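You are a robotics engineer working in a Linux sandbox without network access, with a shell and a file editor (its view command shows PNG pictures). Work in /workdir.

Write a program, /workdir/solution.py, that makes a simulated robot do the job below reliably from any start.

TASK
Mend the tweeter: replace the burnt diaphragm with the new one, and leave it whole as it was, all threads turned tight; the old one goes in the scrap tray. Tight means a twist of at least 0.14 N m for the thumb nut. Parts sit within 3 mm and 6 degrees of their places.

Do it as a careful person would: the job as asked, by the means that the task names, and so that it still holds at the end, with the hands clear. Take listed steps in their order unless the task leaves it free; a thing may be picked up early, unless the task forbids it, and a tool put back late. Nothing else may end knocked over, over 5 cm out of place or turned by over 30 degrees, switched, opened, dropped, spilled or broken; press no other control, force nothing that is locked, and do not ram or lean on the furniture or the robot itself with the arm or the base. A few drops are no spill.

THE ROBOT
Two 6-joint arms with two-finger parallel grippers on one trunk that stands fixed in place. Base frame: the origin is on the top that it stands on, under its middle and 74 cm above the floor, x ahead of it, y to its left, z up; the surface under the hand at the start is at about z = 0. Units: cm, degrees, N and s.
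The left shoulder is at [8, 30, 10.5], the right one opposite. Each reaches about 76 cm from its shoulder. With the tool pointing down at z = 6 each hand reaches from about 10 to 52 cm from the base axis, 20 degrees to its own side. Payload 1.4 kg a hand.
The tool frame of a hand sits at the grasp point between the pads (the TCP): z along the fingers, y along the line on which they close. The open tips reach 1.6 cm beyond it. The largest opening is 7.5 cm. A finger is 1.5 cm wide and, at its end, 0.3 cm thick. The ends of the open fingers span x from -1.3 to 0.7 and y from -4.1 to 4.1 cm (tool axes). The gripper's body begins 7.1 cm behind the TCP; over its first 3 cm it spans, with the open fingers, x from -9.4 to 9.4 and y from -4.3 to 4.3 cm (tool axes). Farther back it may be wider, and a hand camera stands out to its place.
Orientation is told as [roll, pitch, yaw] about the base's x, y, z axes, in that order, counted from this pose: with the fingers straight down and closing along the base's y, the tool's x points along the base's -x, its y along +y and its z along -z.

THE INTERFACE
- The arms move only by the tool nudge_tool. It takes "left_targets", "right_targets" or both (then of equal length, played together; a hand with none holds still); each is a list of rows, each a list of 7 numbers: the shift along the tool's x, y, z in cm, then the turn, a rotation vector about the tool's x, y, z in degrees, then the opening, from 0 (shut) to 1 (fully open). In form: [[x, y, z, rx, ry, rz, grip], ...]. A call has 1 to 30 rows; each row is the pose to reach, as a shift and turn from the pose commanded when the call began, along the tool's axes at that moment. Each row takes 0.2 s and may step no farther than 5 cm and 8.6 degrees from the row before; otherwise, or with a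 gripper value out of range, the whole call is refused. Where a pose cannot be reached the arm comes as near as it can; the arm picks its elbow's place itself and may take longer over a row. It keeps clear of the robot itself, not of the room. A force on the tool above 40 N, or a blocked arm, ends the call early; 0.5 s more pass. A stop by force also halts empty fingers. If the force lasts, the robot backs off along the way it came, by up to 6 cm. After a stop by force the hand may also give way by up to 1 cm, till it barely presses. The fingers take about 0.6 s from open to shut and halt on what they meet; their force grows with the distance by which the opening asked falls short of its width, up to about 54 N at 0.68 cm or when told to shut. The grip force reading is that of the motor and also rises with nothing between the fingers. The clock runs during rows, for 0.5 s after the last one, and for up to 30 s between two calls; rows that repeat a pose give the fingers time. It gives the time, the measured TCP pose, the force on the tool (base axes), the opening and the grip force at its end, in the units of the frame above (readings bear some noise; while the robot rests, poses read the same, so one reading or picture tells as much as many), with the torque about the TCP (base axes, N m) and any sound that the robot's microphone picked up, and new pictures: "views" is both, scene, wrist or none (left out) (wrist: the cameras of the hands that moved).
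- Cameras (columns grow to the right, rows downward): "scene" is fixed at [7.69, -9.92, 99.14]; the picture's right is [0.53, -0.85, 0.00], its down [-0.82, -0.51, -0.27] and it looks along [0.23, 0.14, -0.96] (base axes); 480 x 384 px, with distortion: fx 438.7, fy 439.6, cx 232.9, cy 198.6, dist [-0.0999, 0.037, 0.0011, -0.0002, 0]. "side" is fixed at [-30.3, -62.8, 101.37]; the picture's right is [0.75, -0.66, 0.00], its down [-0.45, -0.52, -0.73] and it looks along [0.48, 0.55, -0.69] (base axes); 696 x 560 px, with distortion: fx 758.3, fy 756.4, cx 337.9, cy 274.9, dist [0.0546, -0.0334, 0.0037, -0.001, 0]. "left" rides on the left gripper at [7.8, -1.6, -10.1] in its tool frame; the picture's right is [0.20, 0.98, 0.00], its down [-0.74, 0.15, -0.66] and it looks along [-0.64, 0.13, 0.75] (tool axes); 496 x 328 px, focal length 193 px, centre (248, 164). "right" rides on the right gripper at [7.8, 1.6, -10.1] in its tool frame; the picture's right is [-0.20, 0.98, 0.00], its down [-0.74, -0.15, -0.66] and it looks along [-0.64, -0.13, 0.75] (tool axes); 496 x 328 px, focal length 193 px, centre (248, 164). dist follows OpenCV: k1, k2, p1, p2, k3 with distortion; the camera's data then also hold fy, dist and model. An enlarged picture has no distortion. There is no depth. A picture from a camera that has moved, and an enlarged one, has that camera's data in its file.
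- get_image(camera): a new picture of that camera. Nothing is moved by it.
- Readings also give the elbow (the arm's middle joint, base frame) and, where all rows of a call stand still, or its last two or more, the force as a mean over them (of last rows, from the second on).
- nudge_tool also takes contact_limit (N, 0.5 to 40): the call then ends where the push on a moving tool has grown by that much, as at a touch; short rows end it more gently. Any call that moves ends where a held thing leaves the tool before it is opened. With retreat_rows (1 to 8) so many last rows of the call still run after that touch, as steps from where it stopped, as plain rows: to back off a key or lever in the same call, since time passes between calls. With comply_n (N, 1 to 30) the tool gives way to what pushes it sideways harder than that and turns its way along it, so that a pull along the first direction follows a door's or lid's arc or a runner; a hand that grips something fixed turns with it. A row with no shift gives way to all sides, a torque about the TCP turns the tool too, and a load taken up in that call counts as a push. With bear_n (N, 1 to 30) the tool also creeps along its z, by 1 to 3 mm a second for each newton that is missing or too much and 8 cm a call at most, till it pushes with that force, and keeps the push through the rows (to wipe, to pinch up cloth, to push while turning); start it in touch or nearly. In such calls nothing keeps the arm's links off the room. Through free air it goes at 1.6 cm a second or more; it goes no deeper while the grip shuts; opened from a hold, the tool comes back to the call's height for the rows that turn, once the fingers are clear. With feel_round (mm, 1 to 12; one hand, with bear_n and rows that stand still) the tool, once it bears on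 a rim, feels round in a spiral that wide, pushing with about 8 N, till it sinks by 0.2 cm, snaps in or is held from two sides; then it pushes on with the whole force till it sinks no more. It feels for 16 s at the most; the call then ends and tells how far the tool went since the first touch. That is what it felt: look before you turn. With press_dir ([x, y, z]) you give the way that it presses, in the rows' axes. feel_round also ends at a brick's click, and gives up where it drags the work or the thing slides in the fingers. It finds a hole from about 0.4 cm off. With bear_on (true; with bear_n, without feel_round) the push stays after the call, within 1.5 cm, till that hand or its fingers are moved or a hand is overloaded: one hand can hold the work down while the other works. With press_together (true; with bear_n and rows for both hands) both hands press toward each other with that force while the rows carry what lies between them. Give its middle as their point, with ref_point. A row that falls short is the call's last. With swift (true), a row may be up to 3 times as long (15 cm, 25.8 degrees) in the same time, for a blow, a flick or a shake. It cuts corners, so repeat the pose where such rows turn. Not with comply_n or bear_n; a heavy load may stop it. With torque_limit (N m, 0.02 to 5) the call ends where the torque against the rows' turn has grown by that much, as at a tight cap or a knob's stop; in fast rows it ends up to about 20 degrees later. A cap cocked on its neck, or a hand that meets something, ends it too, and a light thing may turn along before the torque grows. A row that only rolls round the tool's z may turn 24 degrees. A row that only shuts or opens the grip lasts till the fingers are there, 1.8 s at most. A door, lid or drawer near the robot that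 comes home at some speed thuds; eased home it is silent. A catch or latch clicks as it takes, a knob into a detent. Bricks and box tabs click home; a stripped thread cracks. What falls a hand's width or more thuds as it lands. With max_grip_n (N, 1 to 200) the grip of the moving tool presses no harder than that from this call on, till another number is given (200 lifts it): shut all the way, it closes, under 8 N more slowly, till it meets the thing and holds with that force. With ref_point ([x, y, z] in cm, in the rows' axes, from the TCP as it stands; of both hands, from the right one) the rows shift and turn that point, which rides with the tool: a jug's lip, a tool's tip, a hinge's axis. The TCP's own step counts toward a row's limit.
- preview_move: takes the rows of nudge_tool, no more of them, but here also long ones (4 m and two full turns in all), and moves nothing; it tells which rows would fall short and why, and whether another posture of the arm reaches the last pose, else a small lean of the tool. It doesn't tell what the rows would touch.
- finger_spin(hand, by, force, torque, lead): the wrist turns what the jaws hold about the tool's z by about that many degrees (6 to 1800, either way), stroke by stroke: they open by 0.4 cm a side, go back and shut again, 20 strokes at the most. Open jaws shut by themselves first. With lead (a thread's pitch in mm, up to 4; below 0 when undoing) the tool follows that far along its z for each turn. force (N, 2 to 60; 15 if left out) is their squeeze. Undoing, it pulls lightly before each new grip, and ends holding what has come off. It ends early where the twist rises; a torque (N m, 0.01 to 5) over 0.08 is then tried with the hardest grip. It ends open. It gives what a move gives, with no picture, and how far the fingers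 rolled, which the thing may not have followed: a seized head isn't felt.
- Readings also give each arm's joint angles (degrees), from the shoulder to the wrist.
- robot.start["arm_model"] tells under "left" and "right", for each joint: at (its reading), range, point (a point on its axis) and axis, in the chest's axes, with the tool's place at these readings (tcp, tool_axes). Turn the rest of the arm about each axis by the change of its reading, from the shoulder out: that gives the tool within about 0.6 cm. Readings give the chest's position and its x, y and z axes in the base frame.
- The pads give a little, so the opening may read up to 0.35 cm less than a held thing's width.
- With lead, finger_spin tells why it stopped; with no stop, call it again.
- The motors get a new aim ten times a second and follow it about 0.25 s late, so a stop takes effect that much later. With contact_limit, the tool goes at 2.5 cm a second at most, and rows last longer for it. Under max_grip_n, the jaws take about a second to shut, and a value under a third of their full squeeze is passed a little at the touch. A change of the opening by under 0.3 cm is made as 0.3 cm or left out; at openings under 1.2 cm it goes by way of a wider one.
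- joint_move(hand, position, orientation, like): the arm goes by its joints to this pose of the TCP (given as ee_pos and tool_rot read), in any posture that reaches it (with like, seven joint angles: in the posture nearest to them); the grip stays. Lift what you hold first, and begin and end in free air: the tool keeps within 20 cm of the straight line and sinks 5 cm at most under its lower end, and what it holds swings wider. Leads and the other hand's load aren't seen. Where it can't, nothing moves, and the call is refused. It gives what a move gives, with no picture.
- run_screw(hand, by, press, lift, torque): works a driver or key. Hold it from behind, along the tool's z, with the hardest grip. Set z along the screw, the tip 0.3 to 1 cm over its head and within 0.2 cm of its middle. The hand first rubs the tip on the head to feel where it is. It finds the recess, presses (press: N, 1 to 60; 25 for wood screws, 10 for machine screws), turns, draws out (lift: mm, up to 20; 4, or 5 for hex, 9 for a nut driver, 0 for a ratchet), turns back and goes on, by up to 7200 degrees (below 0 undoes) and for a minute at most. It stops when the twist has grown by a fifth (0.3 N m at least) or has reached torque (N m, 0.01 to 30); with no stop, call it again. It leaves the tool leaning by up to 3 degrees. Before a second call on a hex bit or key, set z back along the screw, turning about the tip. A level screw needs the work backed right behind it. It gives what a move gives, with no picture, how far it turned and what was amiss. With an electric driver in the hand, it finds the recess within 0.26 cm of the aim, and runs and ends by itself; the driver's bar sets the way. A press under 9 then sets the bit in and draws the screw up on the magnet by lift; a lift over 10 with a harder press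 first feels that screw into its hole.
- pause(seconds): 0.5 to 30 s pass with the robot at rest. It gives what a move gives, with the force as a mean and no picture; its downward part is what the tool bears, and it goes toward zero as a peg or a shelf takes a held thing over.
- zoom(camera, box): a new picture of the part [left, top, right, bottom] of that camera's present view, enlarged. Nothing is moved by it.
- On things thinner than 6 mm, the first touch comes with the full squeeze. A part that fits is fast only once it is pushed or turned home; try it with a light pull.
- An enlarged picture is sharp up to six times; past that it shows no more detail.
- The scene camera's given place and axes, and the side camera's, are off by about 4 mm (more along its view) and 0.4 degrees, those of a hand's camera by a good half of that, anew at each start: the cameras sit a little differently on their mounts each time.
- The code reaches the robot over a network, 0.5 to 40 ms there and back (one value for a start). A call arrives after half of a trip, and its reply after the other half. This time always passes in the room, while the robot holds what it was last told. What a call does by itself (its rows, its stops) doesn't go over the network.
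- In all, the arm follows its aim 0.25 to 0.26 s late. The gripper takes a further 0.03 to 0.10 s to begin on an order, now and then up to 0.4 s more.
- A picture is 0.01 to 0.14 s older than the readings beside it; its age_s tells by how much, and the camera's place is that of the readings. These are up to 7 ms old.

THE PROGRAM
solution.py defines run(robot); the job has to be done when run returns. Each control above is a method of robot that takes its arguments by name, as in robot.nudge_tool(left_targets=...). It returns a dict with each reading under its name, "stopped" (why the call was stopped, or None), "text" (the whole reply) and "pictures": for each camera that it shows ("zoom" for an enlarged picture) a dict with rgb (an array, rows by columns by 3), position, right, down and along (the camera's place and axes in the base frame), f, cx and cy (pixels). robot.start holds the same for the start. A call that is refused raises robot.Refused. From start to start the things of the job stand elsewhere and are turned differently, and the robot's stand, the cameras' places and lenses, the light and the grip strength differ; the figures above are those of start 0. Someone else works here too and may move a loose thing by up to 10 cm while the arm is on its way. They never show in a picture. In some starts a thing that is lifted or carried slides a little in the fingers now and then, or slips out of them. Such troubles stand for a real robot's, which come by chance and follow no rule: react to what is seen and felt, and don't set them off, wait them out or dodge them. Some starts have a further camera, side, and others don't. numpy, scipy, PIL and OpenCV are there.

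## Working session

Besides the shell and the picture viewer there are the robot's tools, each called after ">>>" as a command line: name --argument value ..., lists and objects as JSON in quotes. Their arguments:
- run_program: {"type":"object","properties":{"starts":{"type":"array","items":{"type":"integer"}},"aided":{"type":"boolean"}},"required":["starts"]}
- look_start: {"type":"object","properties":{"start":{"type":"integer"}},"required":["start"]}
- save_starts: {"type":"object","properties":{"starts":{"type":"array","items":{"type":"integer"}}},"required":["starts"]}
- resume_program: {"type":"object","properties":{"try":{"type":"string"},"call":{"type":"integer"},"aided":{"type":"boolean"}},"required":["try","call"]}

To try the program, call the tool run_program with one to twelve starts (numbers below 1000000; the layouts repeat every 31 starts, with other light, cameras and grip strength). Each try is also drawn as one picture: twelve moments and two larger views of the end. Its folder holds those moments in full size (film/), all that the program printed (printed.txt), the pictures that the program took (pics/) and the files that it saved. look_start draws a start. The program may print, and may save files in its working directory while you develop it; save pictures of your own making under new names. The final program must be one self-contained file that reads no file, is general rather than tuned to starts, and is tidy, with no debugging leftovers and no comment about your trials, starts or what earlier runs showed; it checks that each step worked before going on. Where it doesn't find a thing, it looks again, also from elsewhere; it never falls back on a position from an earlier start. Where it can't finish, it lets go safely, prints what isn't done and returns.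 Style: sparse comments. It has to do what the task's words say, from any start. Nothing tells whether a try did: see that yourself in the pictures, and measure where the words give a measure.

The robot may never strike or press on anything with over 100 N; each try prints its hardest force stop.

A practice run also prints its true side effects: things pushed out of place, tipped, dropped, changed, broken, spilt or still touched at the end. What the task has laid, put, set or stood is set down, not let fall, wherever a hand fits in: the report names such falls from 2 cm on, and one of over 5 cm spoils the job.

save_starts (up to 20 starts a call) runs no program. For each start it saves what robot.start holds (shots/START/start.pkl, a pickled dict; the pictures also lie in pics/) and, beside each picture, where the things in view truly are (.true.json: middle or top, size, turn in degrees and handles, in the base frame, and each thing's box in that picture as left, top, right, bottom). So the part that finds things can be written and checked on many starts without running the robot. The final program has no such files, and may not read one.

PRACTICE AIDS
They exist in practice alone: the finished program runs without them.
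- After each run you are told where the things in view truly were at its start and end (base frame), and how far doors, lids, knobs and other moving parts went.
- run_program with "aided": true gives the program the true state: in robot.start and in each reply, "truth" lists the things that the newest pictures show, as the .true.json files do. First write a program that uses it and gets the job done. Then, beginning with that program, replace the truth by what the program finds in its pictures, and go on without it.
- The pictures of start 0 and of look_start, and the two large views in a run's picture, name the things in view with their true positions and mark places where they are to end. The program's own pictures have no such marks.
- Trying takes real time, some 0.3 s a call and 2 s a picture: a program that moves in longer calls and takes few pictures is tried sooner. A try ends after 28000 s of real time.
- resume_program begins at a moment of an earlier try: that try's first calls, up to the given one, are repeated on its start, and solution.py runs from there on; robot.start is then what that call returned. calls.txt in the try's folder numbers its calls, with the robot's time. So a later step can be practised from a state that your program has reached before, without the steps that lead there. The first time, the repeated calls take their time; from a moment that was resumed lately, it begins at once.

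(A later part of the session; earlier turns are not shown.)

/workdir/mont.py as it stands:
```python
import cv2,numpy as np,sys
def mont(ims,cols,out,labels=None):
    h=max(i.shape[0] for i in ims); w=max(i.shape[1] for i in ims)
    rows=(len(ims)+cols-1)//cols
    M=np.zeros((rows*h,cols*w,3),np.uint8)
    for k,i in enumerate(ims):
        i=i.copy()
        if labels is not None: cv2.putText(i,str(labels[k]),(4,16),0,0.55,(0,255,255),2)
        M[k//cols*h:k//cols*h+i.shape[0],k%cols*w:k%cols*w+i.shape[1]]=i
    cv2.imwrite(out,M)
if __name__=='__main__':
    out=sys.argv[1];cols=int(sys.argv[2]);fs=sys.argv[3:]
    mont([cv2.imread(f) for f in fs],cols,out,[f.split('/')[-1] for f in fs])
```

View /workdir/v/sc0.png

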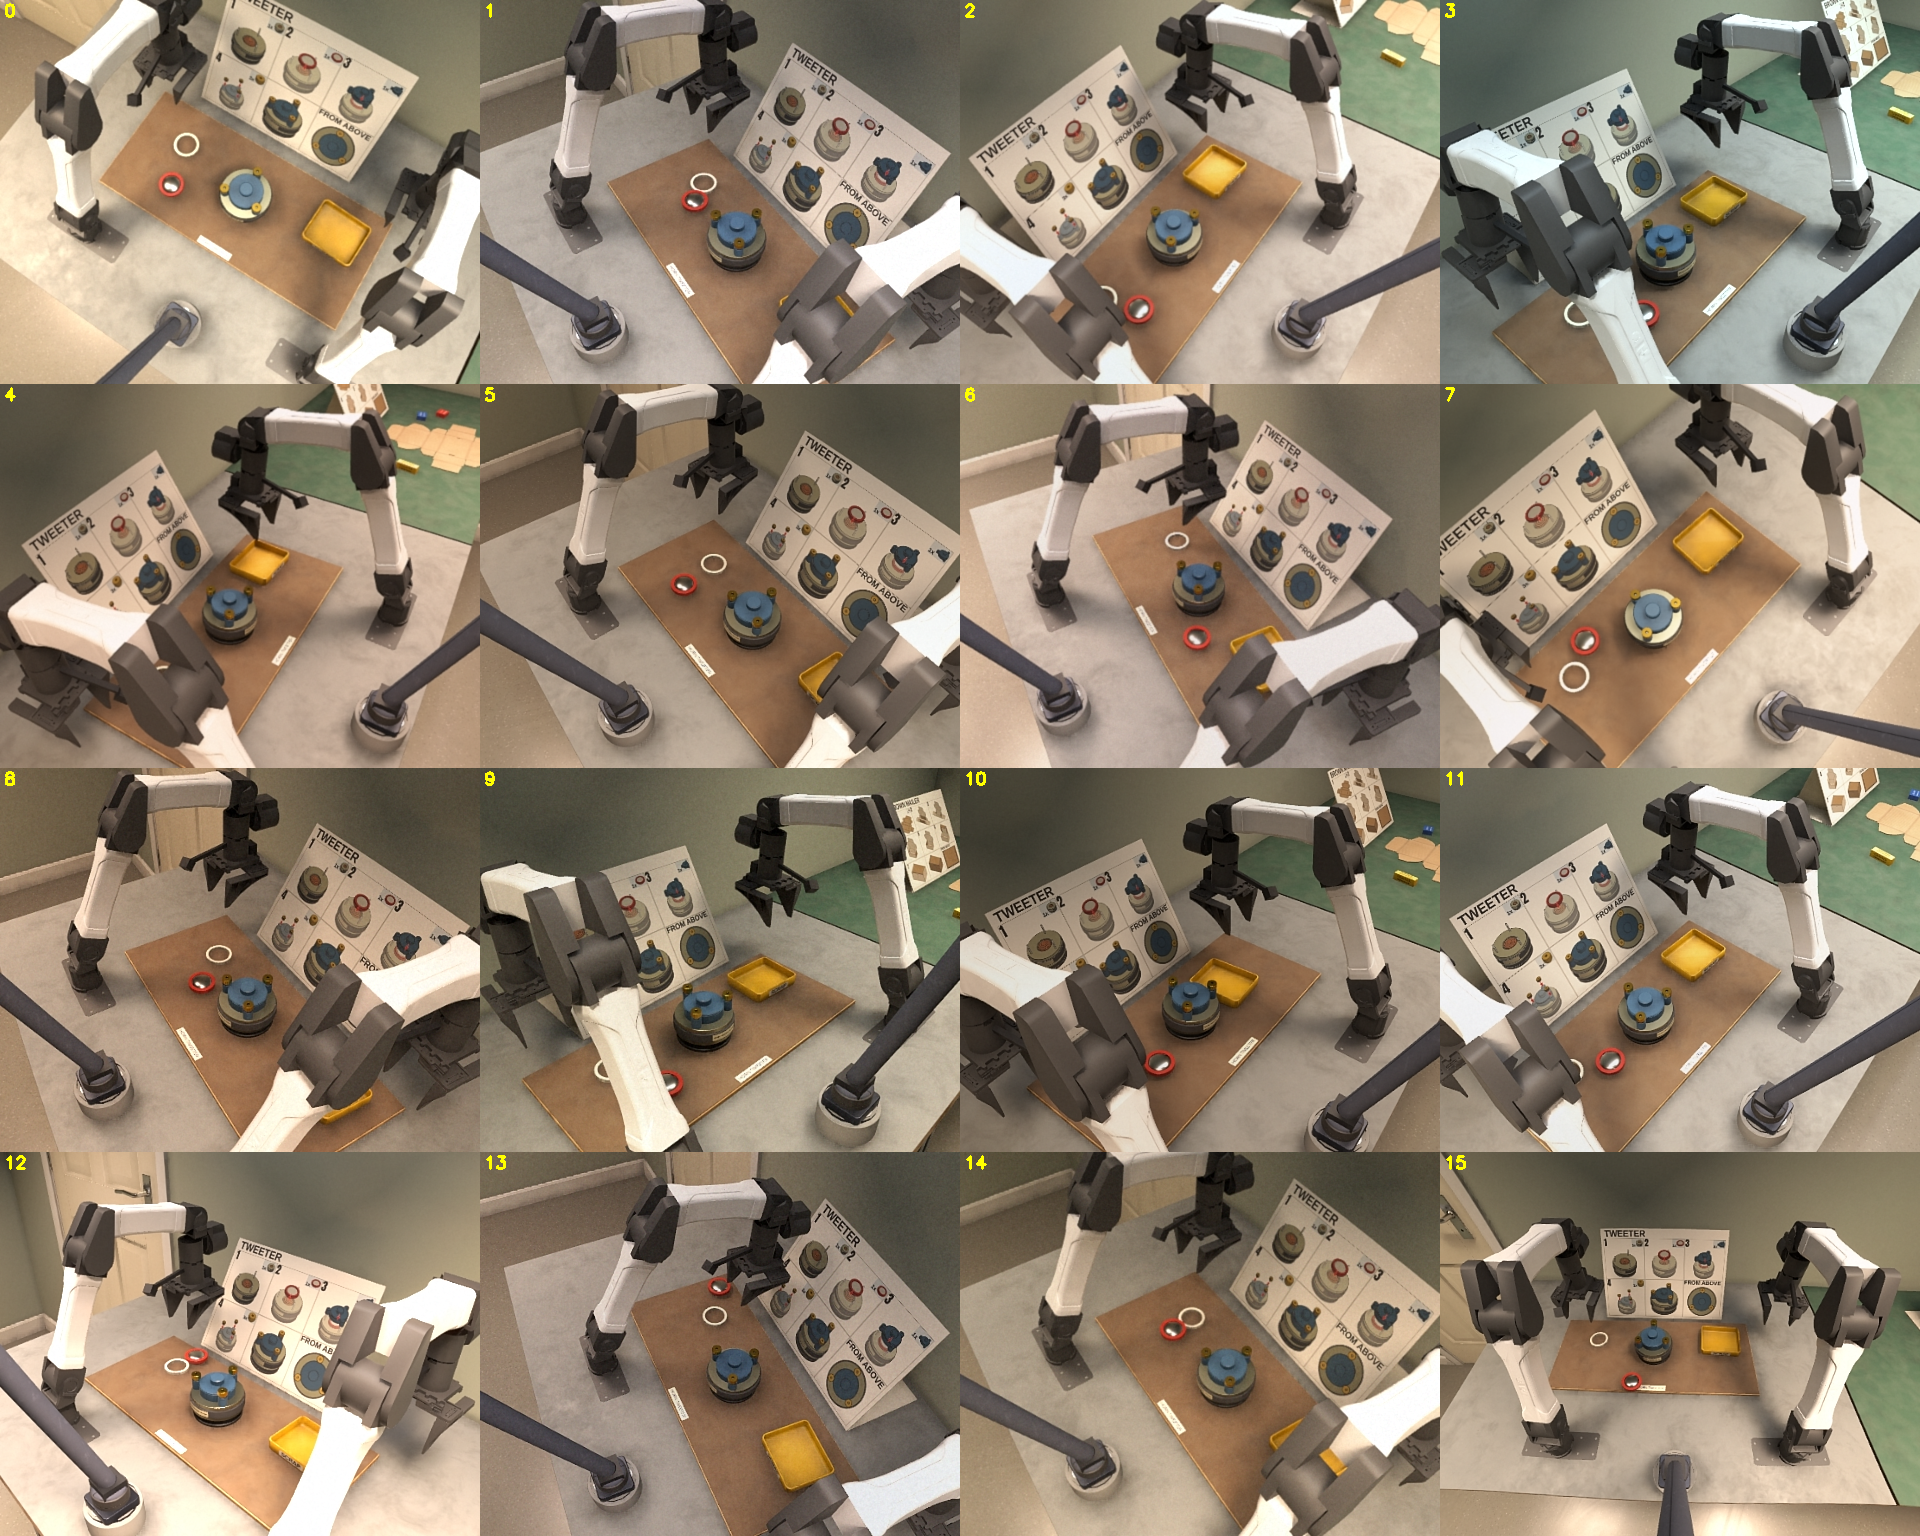

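View /workdir/v/sc1.png

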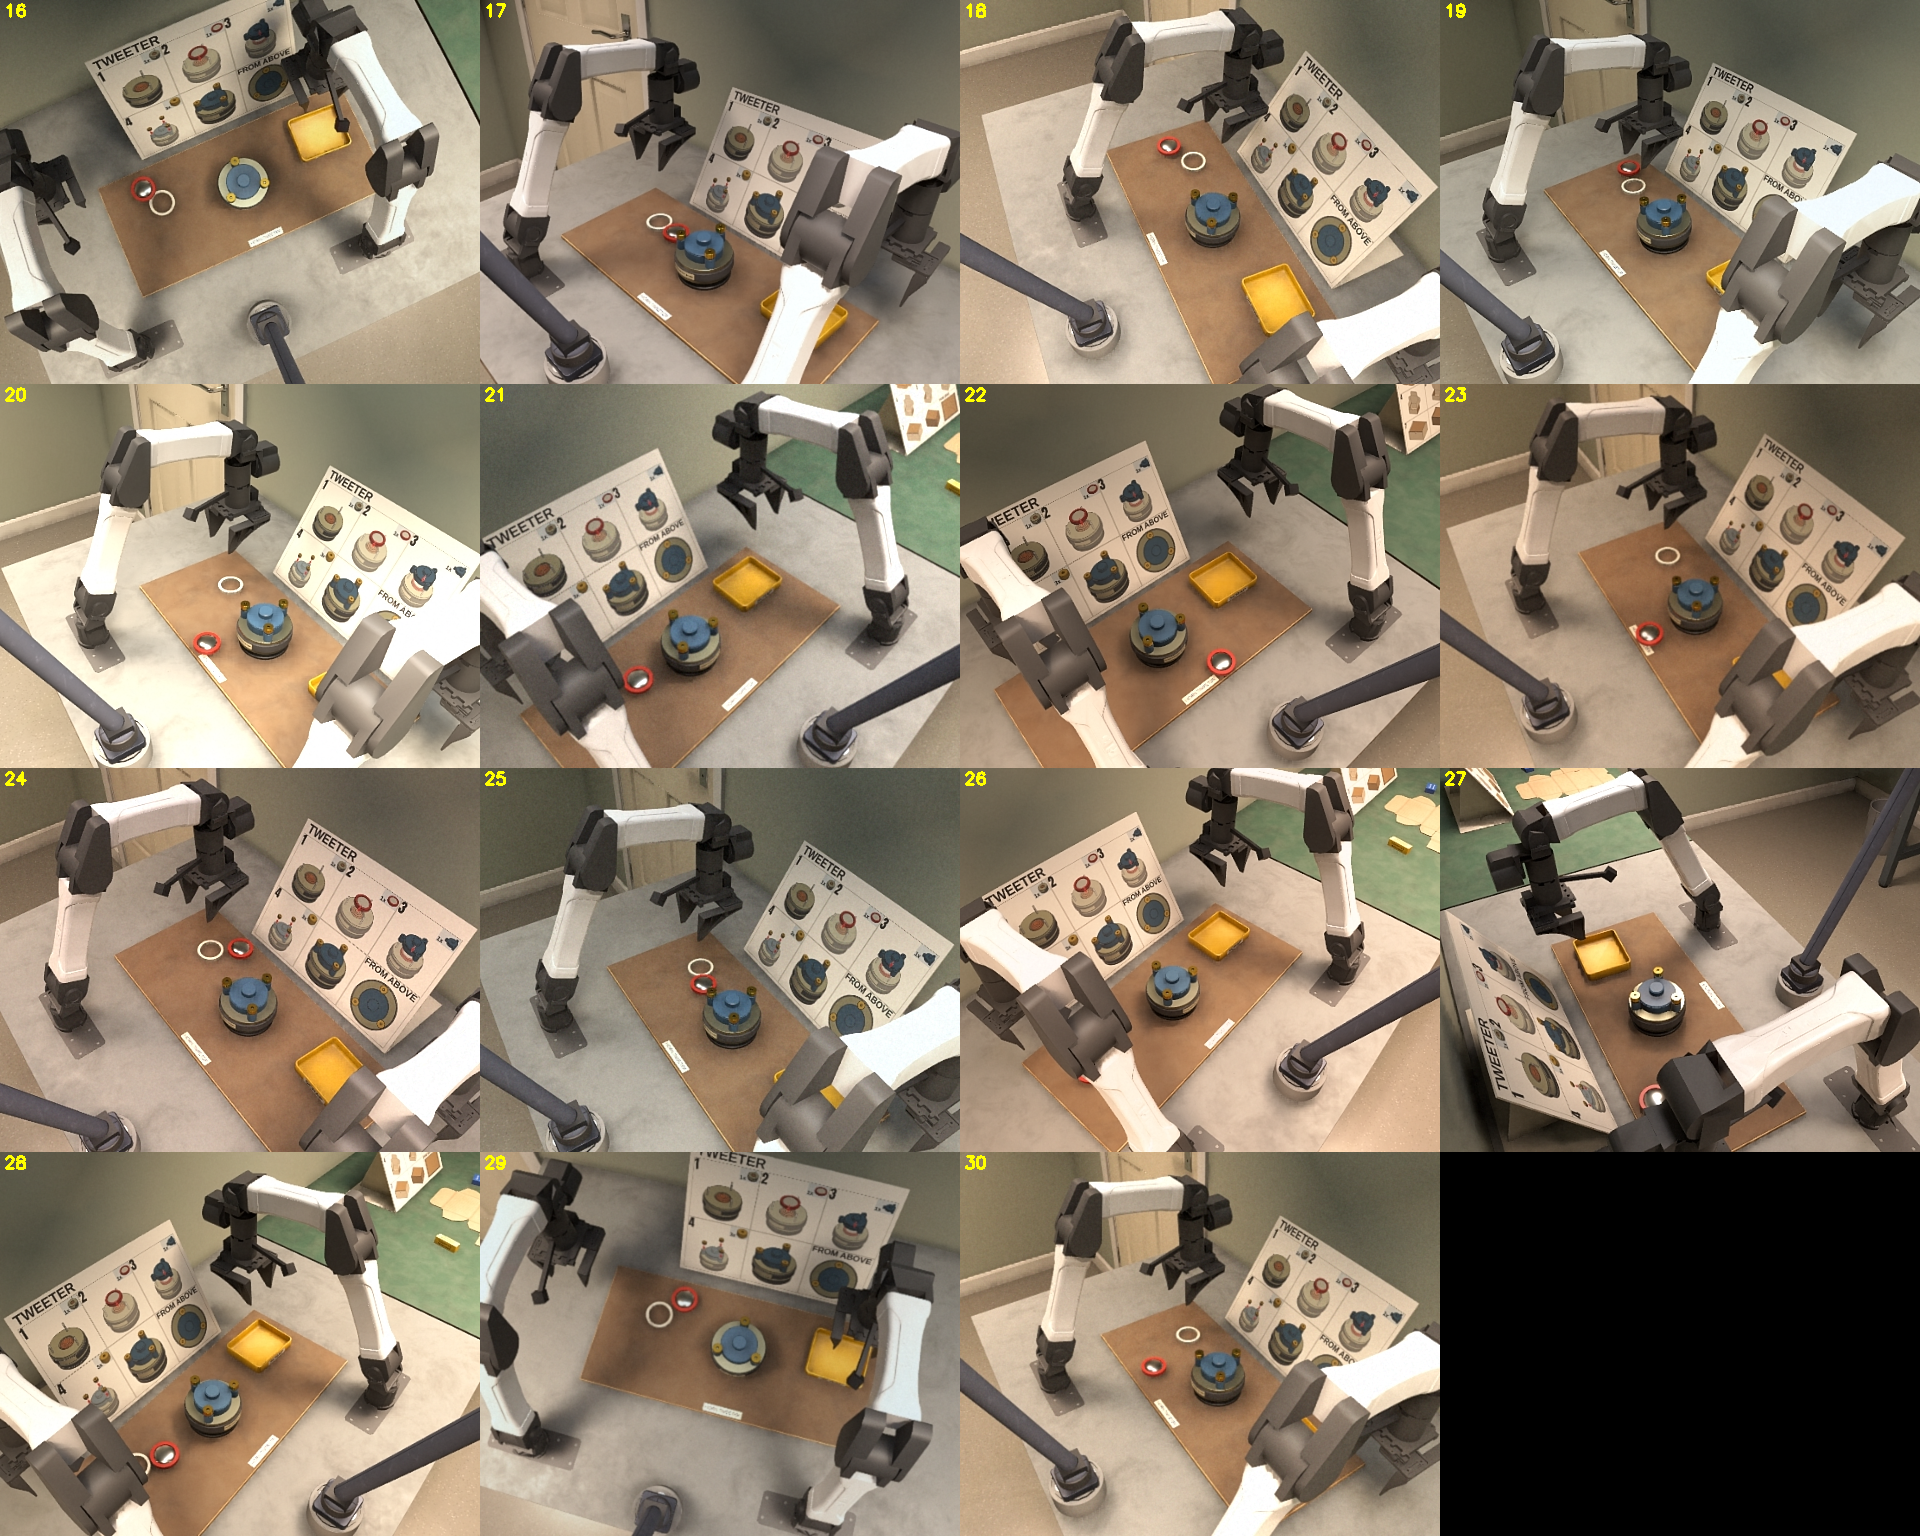

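```bash
cd /workdir; cat > solution.py <<'E'
import numpy as np, cv2
def proj(p,X):
    d=np.array(X,float)-p['position']
    z=d@p['along']; return p['cx']+p['f']*(d@p['right'])/z, p['cy']+p['f']*(d@p['down'])/z
def run(robot):
    s=robot.start
    print(s.get('truth'))
    for cam in ['scene','side']:
        p=s['pictures'][cam]
        for nm,X,r in [('tw',[31.2,2.5,6],9),('leaf',[57,5,13],22),('dia',[25,18.8,2],5),('ring',[34,21,2],5),('lab',[19,2.5,1],6)]:
            u,v=proj(p,X); z=(np.array(X)-p['position'])@p['along']; h=r*p['f']/z
            H,W=p['rgb'].shape[:2]
            box=[max(0,int(u-h)),max(0,int(v-h)),min(W,int(u+h)),min(H,int(v+h))]
            o=robot.zoom(camera=cam,box=box)
            q=o['pictures']['zoom']
            print(cam,nm,box,q['rgb'].shape,{k:v for k,v in q.items() if k!='rgb'},o.get('text'))
            cv2.imwrite(f'z_{cam}_{nm}.png',q['rgb'][:,:,::-1])
E
```

```text
(no output)
```

>>> run_program --starts '[0]' --aided true

```text
start 0: the program ran to its end; ended at 1 s after 10 calls; force stops 0; side effects: none; picture: runs/003_start0/film.png
truly, at the start (base frame, cm): new diaphragm middle [25.0, 18.8, 2.1], turned -33.0 degrees; back cover middle [32.0, 2.5, 8.5], turned -90.0 degrees; thumb nut middle [28.9, -1.5, 9.6], turned -90.0 degrees; thumb nut middle [35.8, 2.5, 9.6], turned -90.0 degrees; thumb nut middle [28.9, 6.5, 9.6], turned -90.0 degrees; scrap tray top [35.2, -19.0, 1.5], turned -93.0 degrees; scrap tray middle [35.2, -19.0, 2.4], turned -93.0 degrees; tweeter magnet middle [31.2, 2.5, 5.6], turned -90.0 degrees; tweeter leaflet middle [57.8, 5.0, 13.3], turned -90.0 degrees; brown job board middle [30.7, 2.5, 1.0], turned -90.0 degrees
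truly, at the end (base frame, cm): new diaphragm middle [25.0, 18.8, 2.1], turned -33.0 degrees; back cover middle [32.0, 2.5, 8.5], turned -90.0 degrees; thumb nut middle [28.9, -1.5, 9.6], turned -90.0 degrees; thumb nut middle [35.8, 2.5, 9.6], turned -90.0 degrees; thumb nut middle [28.9, 6.5, 9.6], turned -90.0 degrees; scrap tray top [35.2, -19.0, 1.5], turned -93.0 degrees; scrap tray middle [35.2, -19.0, 2.4], turned -93.0 degrees; tweeter magnet middle [31.2, 2.5, 5.6], turned -90.0 degrees; tweeter leaflet middle [57.8, 5.0, 13.3], turned -90.0 degrees; brown job board middle [30.7, 2.5, 1.0], turned -90.0 degrees
ray([ 0.531 , -0.8474,  0.    ]), 'down': array([-0.8168, -0.5119, -0.2661]), 'along': array([ 0.2255,  0.1413, -0.9639]), 'f': 3906.6, 'cx': 828.6, 'cy': 308.9, 'age_s': 0.079} 8.90 times; it has an f, cx and cy of its own
scene ring [160, 129, 202, 171] (384, 480, 3) {'position': array([ 7.69, -9.92, 99.14]), 'right': array([ 0.531 , -0.8474,  0.    ]), 'down': array([-0.8168, -0.5119, -0.2661]), 'along': array([ 0.2255,  0.1413, -0.9639]), 'f': 3986.9, 'cx': 713.4, 'cy': 634.6, 'age_s': 0.062} 9.09 times; it has an f, cx and cy of its own
scene lab [186, 218, 239, 271] (384, 480, 3) {'position': array([ 7.69, -9.92, 99.14]), 'right': array([ 0.531 , -0.8474,  0.    ]), 'down': array([-0.8168, -0.5119, -0.2661]), 'along': array([ 0.2255,  0.1413, -0.9639]), 'f': 3172.6, 'cx': 388.0, 'cy': -140.0, 'age_s': 0.112} 7.23 times; it has an f, cx and cy of its own
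side tw [305, 268, 409, 373] (562, 696, 3) {'position': array([-30.3 , -62.8 , 101.37]), 'right': array([ 0.7531, -0.658 ,  0.    ]), 'down': array([-0.4513, -0.5165, -0.7277]), 'along': array([ 0.4788,  0.548 , -0.6859]), 'f': 4056.9, 'cx': 245.6, 'cy': 37.0, 'age_s': 0.075} 5.35 times; it has an f, cx and cy of its own
side leaf [333, 100, 572, 339] (562, 696, 3) {'position': array([-30.3 , -62.8 , 101.37]), 'right': array([ 0.7531, -0.658 ,  0.    ]), 'down': array([-0.4513, -0.5165, -0.7277]), 'along': array([ 0.4788,  0.548 , -0.6859]), 'f': 1779.1, 'cx': 80.0, 'cy': 411.3, 'age_s': 0.078} 2.35 times; it has an f, cx and cy of its own
side dia [245, 276, 299, 330] (562, 696, 3) {'position': array([-30.3 , -62.8 , 101.37]), 'right': array([ 0.7531, -0.658 ,  0.    ]), 'down': array([-0.4513, -0.5165, -0.7277]), 'along': array([ 0.4788,  0.548 , -0.6859]), 'f': 7881.2, 'cx': 1031.8, 'cy': -11.1, 'age_s': 0.071} 10.39 times; it has an f, cx and cy of its own
side ring [276, 248, 328, 301] (562, 696, 3) {'position': array([-30.3 , -62.8 , 101.37]), 'right': array([ 0.7531, -0.658 ,  0.    ]), 'down': array([-0.4513, -0.5165, -0.7277]), 'along': array([ 0.4788,  0.548 , -0.6859]), 'f': 8014.2, 'cx': 727.1, 'cy': 285.2, 'age_s': 0.075} 10.57 times; it has an f, cx and cy of its own
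side lab [267, 340, 338, 411] (562, 696, 3) {'position': array([-30.3 , -62.8 , 101.37]), 'right': array([ 0.7531, -0.658 ,  0.    ]), 'down': array([-0.4513, -0.5165, -0.7277]), 'along': array([ 0.4788,  0.548 , -0.6859]), 'f': 6013.0, 'cx': 627.9, 'cy': -516.1, 'age_s': 0.078} 7.93 times; it has an f, cx and cy of its own
```

```bash
cd /workdir; ls runs/003_start0 runs/003_start0/*/; head -c 3000 runs/003_start0/printed.txt; cd runs/003_start0; python3 ../../mont.py ../../v/a.png 3 z_side_tw.png z_side_leaf.png z_side_dia.png z_scene_tw.png z_scene_leaf.png z_scene_dia.png z_side_ring.png z_side_lab.png z_scene_ring.png
```

```text
runs/003_start0:
calls.txt
film
film.png
pics
printed.txt
solution.py
z_scene_dia.png
z_scene_lab.png
z_scene_leaf.png
z_scene_ring.png
z_scene_tw.png
z_side_dia.png
z_side_lab.png
z_side_leaf.png
z_side_ring.png
z_side_tw.png

runs/003_start0/film/:
00_0s.png
01_0s.png
02_0s.png
03_0s.png
04_0s.png
05_0s.png
06_1s.png
07_1s.png
08_1s.png
09_1s.png
10_1s.png
11_1s.png

runs/003_start0/pics/:
000_left.json
000_left.png
000_right.json
000_right.png
000_scene.json
000_scene.png
000_side.json
000_side.png
001_zoom.json
001_zoom.png
002_zoom.json
002_zoom.png
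003_zoom.json
003_zoom.png
004_zoom.json
004_zoom.png
005_zoom.json
005_zoom.png
006_zoom.json
006_zoom.png
007_zoom.json
007_zoom.png
008_zoom.json
008_zoom.png
009_zoom.json
009_zoom.png
010_zoom.json
010_zoom.png
[{'name': 'new diaphragm', 'centre': [25.0, 18.8, 2.1], 'size': [5.6, 5.6, 2.0], 'yaw': -33.0, 'tilt': 0, 'foot_top_z': [1.1, 3.1]}, {'name': 'back cover', 'centre': [32.0, 2.5, 8.5], 'size': [9.7, 9.3, 3.6], 'yaw': -90.0, 'tilt': 0, 'foot_top_z': [6.7, 10.3]}, {'name': 'thumb nut', 'centre': [28.9, -1.5, 9.6], 'size': [1.8, 1.8, 1.4], 'yaw': -90.0, 'tilt': 0, 'foot_top_z': [8.9, 10.3]}, {'name': 'thumb nut', 'centre': [35.8, 2.5, 9.6], 'size': [1.8, 1.8, 1.4], 'yaw': -90.0, 'tilt': 0, 'foot_top_z': [8.9, 10.3]}, {'name': 'thumb nut', 'centre': [28.9, 6.5, 9.6], 'size': [1.8, 1.8, 1.4], 'yaw': -90.0, 'tilt': 0, 'foot_top_z': [8.9, 10.3]}, {'name': 'scrap tray', 'top': [35.2, -19.0, 1.5], 'size': [11.9, 9.9], 'yaw': -93.0}, {'name': 'scrap tray', 'centre': [35.2, -19.0, 2.4], 'size': [12.5, 10.5, 2.6], 'yaw': -93.0, 'tilt': 0, 'foot_top_z': [1.1, 3.7]}, {'name': 'tweeter magnet', 'centre': [31.2, 2.5, 5.6], 'size': [11.8, 11.8, 8.9], 'yaw': -90.0, 'tilt': 0, 'foot_top_z': [1.1, 10.0]}, {'name': 'tweeter leaflet', 'centre': [57.8, 5.0, 13.3], 'size': [42.0, 19.3, 26.5], 'yaw': -90.0, 'tilt': 0, 'foot_top_z': [0.0, 26.5]}, {'name': 'brown job board', 'centre': [30.7, 2.5, 1.0], 'size': [64.0, 28.0, 1.9], 'yaw': -90.0, 'tilt': 0, 'foot_top_z': [0.0, 1.9]}]
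scene tw [201, 154, 282, 235] (384, 480, 3) {'position': array([ 7.69, -9.92, 99.14]), 'right': array([ 0.531 , -0.8474,  0.    ]), 'down': array([-0.8168, -0.5119, -0.2661]), 'along': array([ 0.2255,  0.1413, -0.9639]), 'f': 2081.0, 'cx': 198.9, 'cy': 211.4, 'age_s': 0.092} 4.74 times; it has an f, cx and cy of its own
scene leaf [194, 0, 394, 184] (384, 480, 3) {'position': array([ 7.69, -9.92, 99.14]), 'right': array([ 0.531 , -0.8474,  0.    ]), 'down': array([-0.8168, -0.5119, -0.2661]), 'along': array([ 0.2255,  0.1413, -0.9639]), 'f': 884.6, 'cx': 112.1, 'cy': 413.3, 'age_s': 0.086} 2.02 times; it has an f, cx and cy of its own
scene dia [145, 164, 189, 207] (384, 480, 3) {'position': array([ 7.69, -9.92, 99.14]), 'right': array([ 0.531 , -0.8474,  0.    ]), 'down': array([-0.8168, -0.5119, -0.2661]), 'along': array([ 0.2255,  0.1413, -0.9639]), 'f': 3906.6, 'cx': 828.6, 'cy': 308.9, 'age_s': 0.079} 8.90 times; it has an f, cx and cy of its own
scene ring [160, 129, 202, 171] (384, 480, 3) {'position': array([ 7.69, -9.92, 99.14]), 'right': array([ 0.531 , -0.8474,  0.    ]), 'down': array([-0.8168, -0.5119, -0.2661]), 'along': array([ 0.2255,  0.1413, -0.9639]), 'f': 3986.9, 'cx': 713.4, 'cy': 634.6, 'age_s': 0.062} 9.09 times; it has an f, cx and cy of its own
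scene lab [186, 218, 239, 271] (384, 480, 3) {'position': array([ 7.69, -9.92, 99.14]), 'right': array([ 0.531 , -0.8474,  0.    ]), 'down': array([-0.8168, -0.5119, -0.2661]), 'along': array([ 0.2255,  0.1413, -0.9639]), 'f': 3172.6, 'cx': 388.0, 'cy': -140.0, 'age_s': 0.112} 7.23 times; it has an f, cx and cy of its own
side tw [305, 268, 409, 373] (562, 696, 3) {'position': array([-30.3 , -62.8 , 101.37]), 'right': array([ 0.7531,
```

View /workdir/v/a.png

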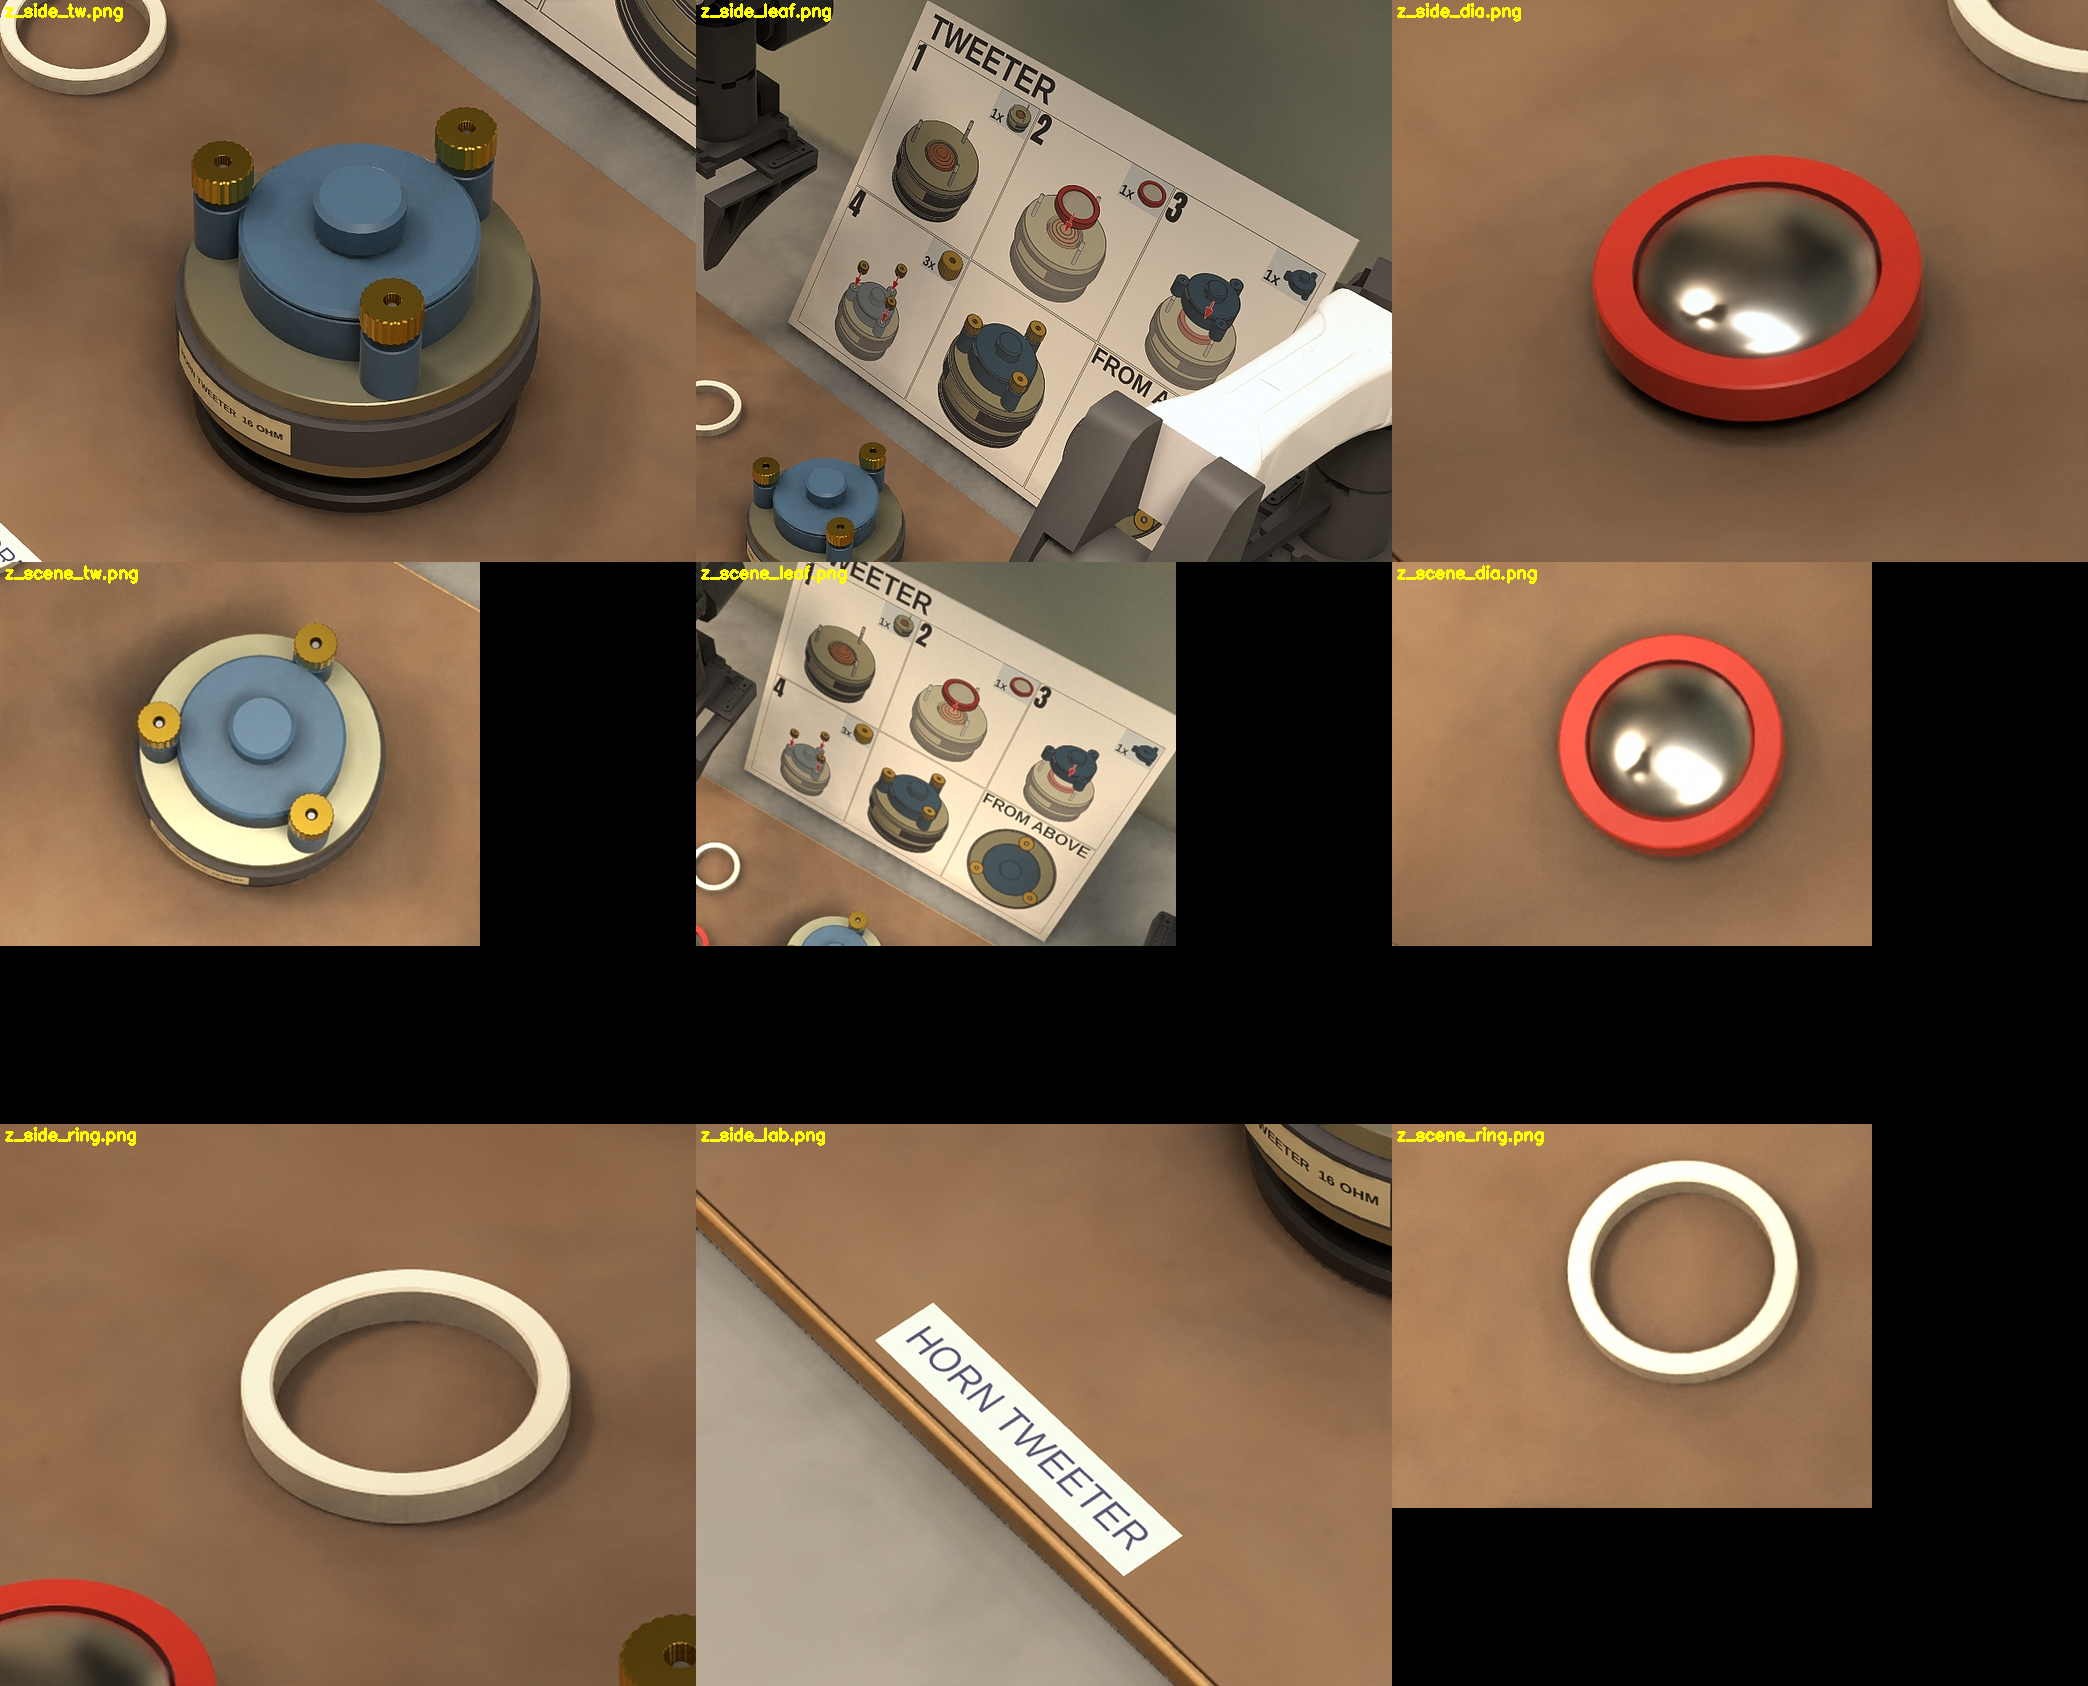

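```bash
cd /workdir; mkdir -p exp; cat > exp/base.py <<'E'
import numpy as np, cv2, pickle, time
from scipy.spatial.transform import Rotation as Rot
np.set_printoptions(precision=2, suppress=True, linewidth=200)
R0=np.diag([-1.,1,-1])
def rpy2R(r): return Rot.from_euler('xyz',r,degrees=True).as_matrix()@R0
def R2rpy(R): return Rot.from_matrix(R@R0).as_euler('xyz',degrees=True)
def proj(p,X):
    d=np.array(X,float)-p['position']
    z=d@p['along']; return np.stack([p['cx']+p['f']*(d@p['right'])/z, p['cy']+p['f']*(d@p['down'])/z],-1)
class Arm:
    def __init__(s,robot,side):
        s.r=robot; s.side=side; s.o=robot.start; s.g=1.0
    @property
    def p(s): return np.array(s.o[s.side+'_ee_pos'])
    @property
    def R(s): return rpy2R(s.o[s.side+'_tool_rot'])
    def line(s,tag=''):
        o=s.o;k=s.side
        print(tag,'t',o['time'],'p',o[k+'_ee_pos'],'r',o[k+'_tool_rot'],'F',o[k+'_force'],'T',o[k+'_ft_torque'],'gap',o[k+'_finger_gap'],'gf',o[k+'_gripper_force'],'q',o[k+'_joint angles'],o['stopped'] or '')
    def rows(s,rows,**kw):
        kw.setdefault('views','none')
        s.o=s.r.nudge_tool(**{s.side+'_targets':[list(map(float,r)) for r in rows]},**kw); return s.o
    def shift(s,d,rv=(0,0,0),g=None,step=3.0,hold=0,**kw):
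        if g is not None: s.g=g
        dt=s.R.T@np.array(d,float); rt=s.R.T@np.array(rv,float)
        n=int(max(1,np.ceil(np.linalg.norm(dt)/step),np.ceil(np.linalg.norm(rt)/8)))
        return s.rows([[*(dt*min(i,n)/n),*(rt*min(i,n)/n),s.g] for i in range(1,n+1+hold)],**kw)
    def go(s,p,rpy,n=1,**kw):
        for i in range(n):
            rv=Rot.from_matrix(rpy2R(rpy)@s.R.T).as_rotvec(degrees=True)
            s.shift(np.array(p)-s.p,rv,**kw)
    def zoom(s,box,name=None,cam=None):
        o=s.r.zoom(camera=cam or s.side,box=box); q=o['pictures']['zoom']
        if name: cv2.imwrite(name+'.png',q['rgb'][:,:,::-1])
        return q
    def pic(s,name=None,cam=None):
        o=s.r.get_image(camera=cam or s.side); q=o['pictures'][cam or s.side]
        if name: cv2.imwrite(name+'.png',q['rgb'][:,:,::-1])
        return q
E
cat exp/base.py - > solution.py <<'E'
def run(robot):
    a=Arm(robot,'left'); a.line('start')
    t0=time.time()
    a.go([36,20,17],[0,0,-20]); a.line('mid')
    a.go([31.2,2.5,16],[0,0,-47]); a.line('over')
    print(a.o['text']); print(a.o.keys())
    for i in range(3):
        a.go([31.2,2.5,16],[0,0,-47]); a.line('again')
    print('real',time.time()-t0)
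    a.pic('over'); print('real',time.time()-t0)
    a.zoom([148,20,348,152],'overz'); print('real',time.time()-t0)
    for d in [[.1,0,0],[-.1,0,0],[0,.1,0],[0,-.1,0],[0,0,.1],[0,0,-.1]]:
        print(d)
        for i in range(12):
            a.shift(d); print('   ',a.p,a.o['left_tool_rot'],a.o['left_force'])
    print('real',time.time()-t0)
    a.o=robot.joint_move(hand='left',position=[31.2,2.5,16],orientation=[0,0,-47]); a.line('jm')
    print(robot.preview_move(left_targets=[[-10,0,0,0,0,0,1],[-20,0,0,0,0,0,1]]))
E
```

```text
(no output)
```

>>> run_program --starts '[0]'

```text
start 0: the program crashed; ended at 59 s after 80 calls; force stops 0; side effects: none; picture: runs/004_start0/film.png
truly, at the start (base frame, cm): new diaphragm middle [25.0, 18.8, 2.1], turned -33.0 degrees; back cover middle [32.0, 2.5, 8.5], turned -90.0 degrees; thumb nut middle [28.9, -1.5, 9.6], turned -90.0 degrees; thumb nut middle [35.8, 2.5, 9.6], turned -90.0 degrees; thumb nut middle [28.9, 6.5, 9.6], turned -90.0 degrees; scrap tray top [35.2, -19.0, 1.5], turned -93.0 degrees; scrap tray middle [35.2, -19.0, 2.4], turned -93.0 degrees; tweeter magnet middle [31.2, 2.5, 5.6], turned -90.0 degrees; tweeter leaflet middle [57.8, 5.0, 13.3], turned -90.0 degrees; brown job board middle [30.7, 2.5, 1.0], turned -90.0 degrees
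truly, at the end (base frame, cm): new diaphragm middle [25.0, 18.8, 2.1], turned -33.0 degrees; back cover middle [32.0, 2.5, 8.5], turned -90.0 degrees; thumb nut middle [28.9, -1.5, 9.6], turned -90.0 degrees; thumb nut middle [35.8, 2.5, 9.6], turned -90.0 degrees; thumb nut middle [28.9, 6.5, 9.6], turned -90.0 degrees; scrap tray top [35.2, -19.0, 1.5], turned -93.0 degrees; tweeter magnet middle [31.2, 2.5, 5.6], turned -90.0 degrees; brown job board middle [30.7, 2.5, 1.0], turned -90.0 degrees; scrap tray middle [35.2, -19.0, 2.4], turned -93.0 degrees; tweeter leaflet middle [57.8, 5.0, 13.3], turned -90.0 degrees
61 15.13] [0.0, -1.6, -40.2] [0.7, 0.6, 0.1]
    [32.2   7.51 15.15] [0.0, -1.6, -40.2] [-2.5, 1.3, -0.9]
    [32.2   7.4  15.17] [0.0, -1.6, -40.2] [-0.7, 1.5, 0.0]
    [32.19  7.32 15.2 ] [-0.1, -1.7, -40.2] [0.1, 1.6, -0.9]
    [32.19  7.15 15.18] [-0.1, -1.6, -40.3] [-1.7, 2.0, -1.5]
[0, 0, 0.1]
    [32.17  7.11 15.21] [-0.1, -1.7, -40.3] [-2.2, 2.0, -1.6]
    [32.11  7.08 15.31] [-0.1, -1.6, -40.3] [-2.2, 1.9, -0.7]
    [32.09  7.17 15.43] [-0.1, -1.5, -40.2] [-3.5, 3.7, -2.5]
    [32.13  7.12 15.57] [-0.1, -1.6, -40.2] [-1.3, 1.9, -1.3]
    [32.13  7.11 15.57] [-0.1, -1.6, -40.2] [-2.4, 1.9, -1.7]
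    [32.2  7.1 15.7] [-0.1, -1.7, -40.2] [0.5, -1.5, -0.1]
    [32.17  7.12 15.68] [-0.1, -1.6, -40.2] [0.7, 0.1, 1.1]
    [32.14  7.07 15.78] [-0.1, -1.6, -40.2] [-1.7, 1.8, -0.8]
    [32.1   7.15 15.72] [-0.1, -1.5, -40.2] [1.8, -2.6, 1.1]
    [32.1   7.15 15.72] [-0.1, -1.5, -40.2] [0.8, -1.6, 0.9]
    [32.11  7.14 15.76] [-0.1, -1.6, -40.2] [0.4, 0.6, -1.5]
    [31.96  7.18 15.93] [0.2, -2.1, -40.3] [2.3, -1.5, 1.7]
[0, 0, -0.1]
    [31.95  7.18 15.93] [0.2, -2.1, -40.3] [2.8, -1.5, 0.9]
    [31.95  7.14 15.93] [0.1, -2.1, -40.4] [-0.9, 1.4, -0.7]
    [32.    7.17 15.81] [0.1, -2.0, -40.3] [-4.2, 4.2, -1.9]
    [31.99  7.14 15.73] [0.1, -1.9, -40.3] [2.0, -0.7, -0.1]
    [32.02  7.24 15.61] [0.1, -1.9, -40.2] [1.0, -1.0, 1.8]
    [31.98  7.2  15.49] [0.1, -1.8, -40.3] [0.2, 0.1, -0.3]
    [32.1  7.2 15.4] [0.1, -1.9, -40.2] [2.1, -2.9, 2.0]
    [32.04  7.22 15.27] [0.1, -1.8, -40.2] [2.7, -1.7, 0.3]
    [31.99  7.19 15.25] [0.1, -1.9, -40.3] [4.1, -3.3, 1.8]
    [32.02  7.14 15.16] [0.1, -1.9, -40.3] [1.3, -1.8, 0.7]
    [31.99  7.18 14.96] [0.1, -1.8, -40.3] [-2.5, 2.2, -1.2]
    [32.02  7.18 14.86] [0.1, -1.8, -40.3] [2.2, -1.2, 1.0]
real 28.6460382938385
Traceback (most recent call last):
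  File "solution.py", line 56, in run
    a.o=robot.joint_move(hand='left',position=[31.2,2.5,16],orientation=[0,0,-47]); a.line('jm')
        ~~~~~~~~~~~~~~~~^^^^^^^^^^^^^^^^^^^^^^^^^^^^^^^^^^^^^^^^^^^^^^^^^^^^^^^^^^
Refused: it found no way there; nothing moved
```

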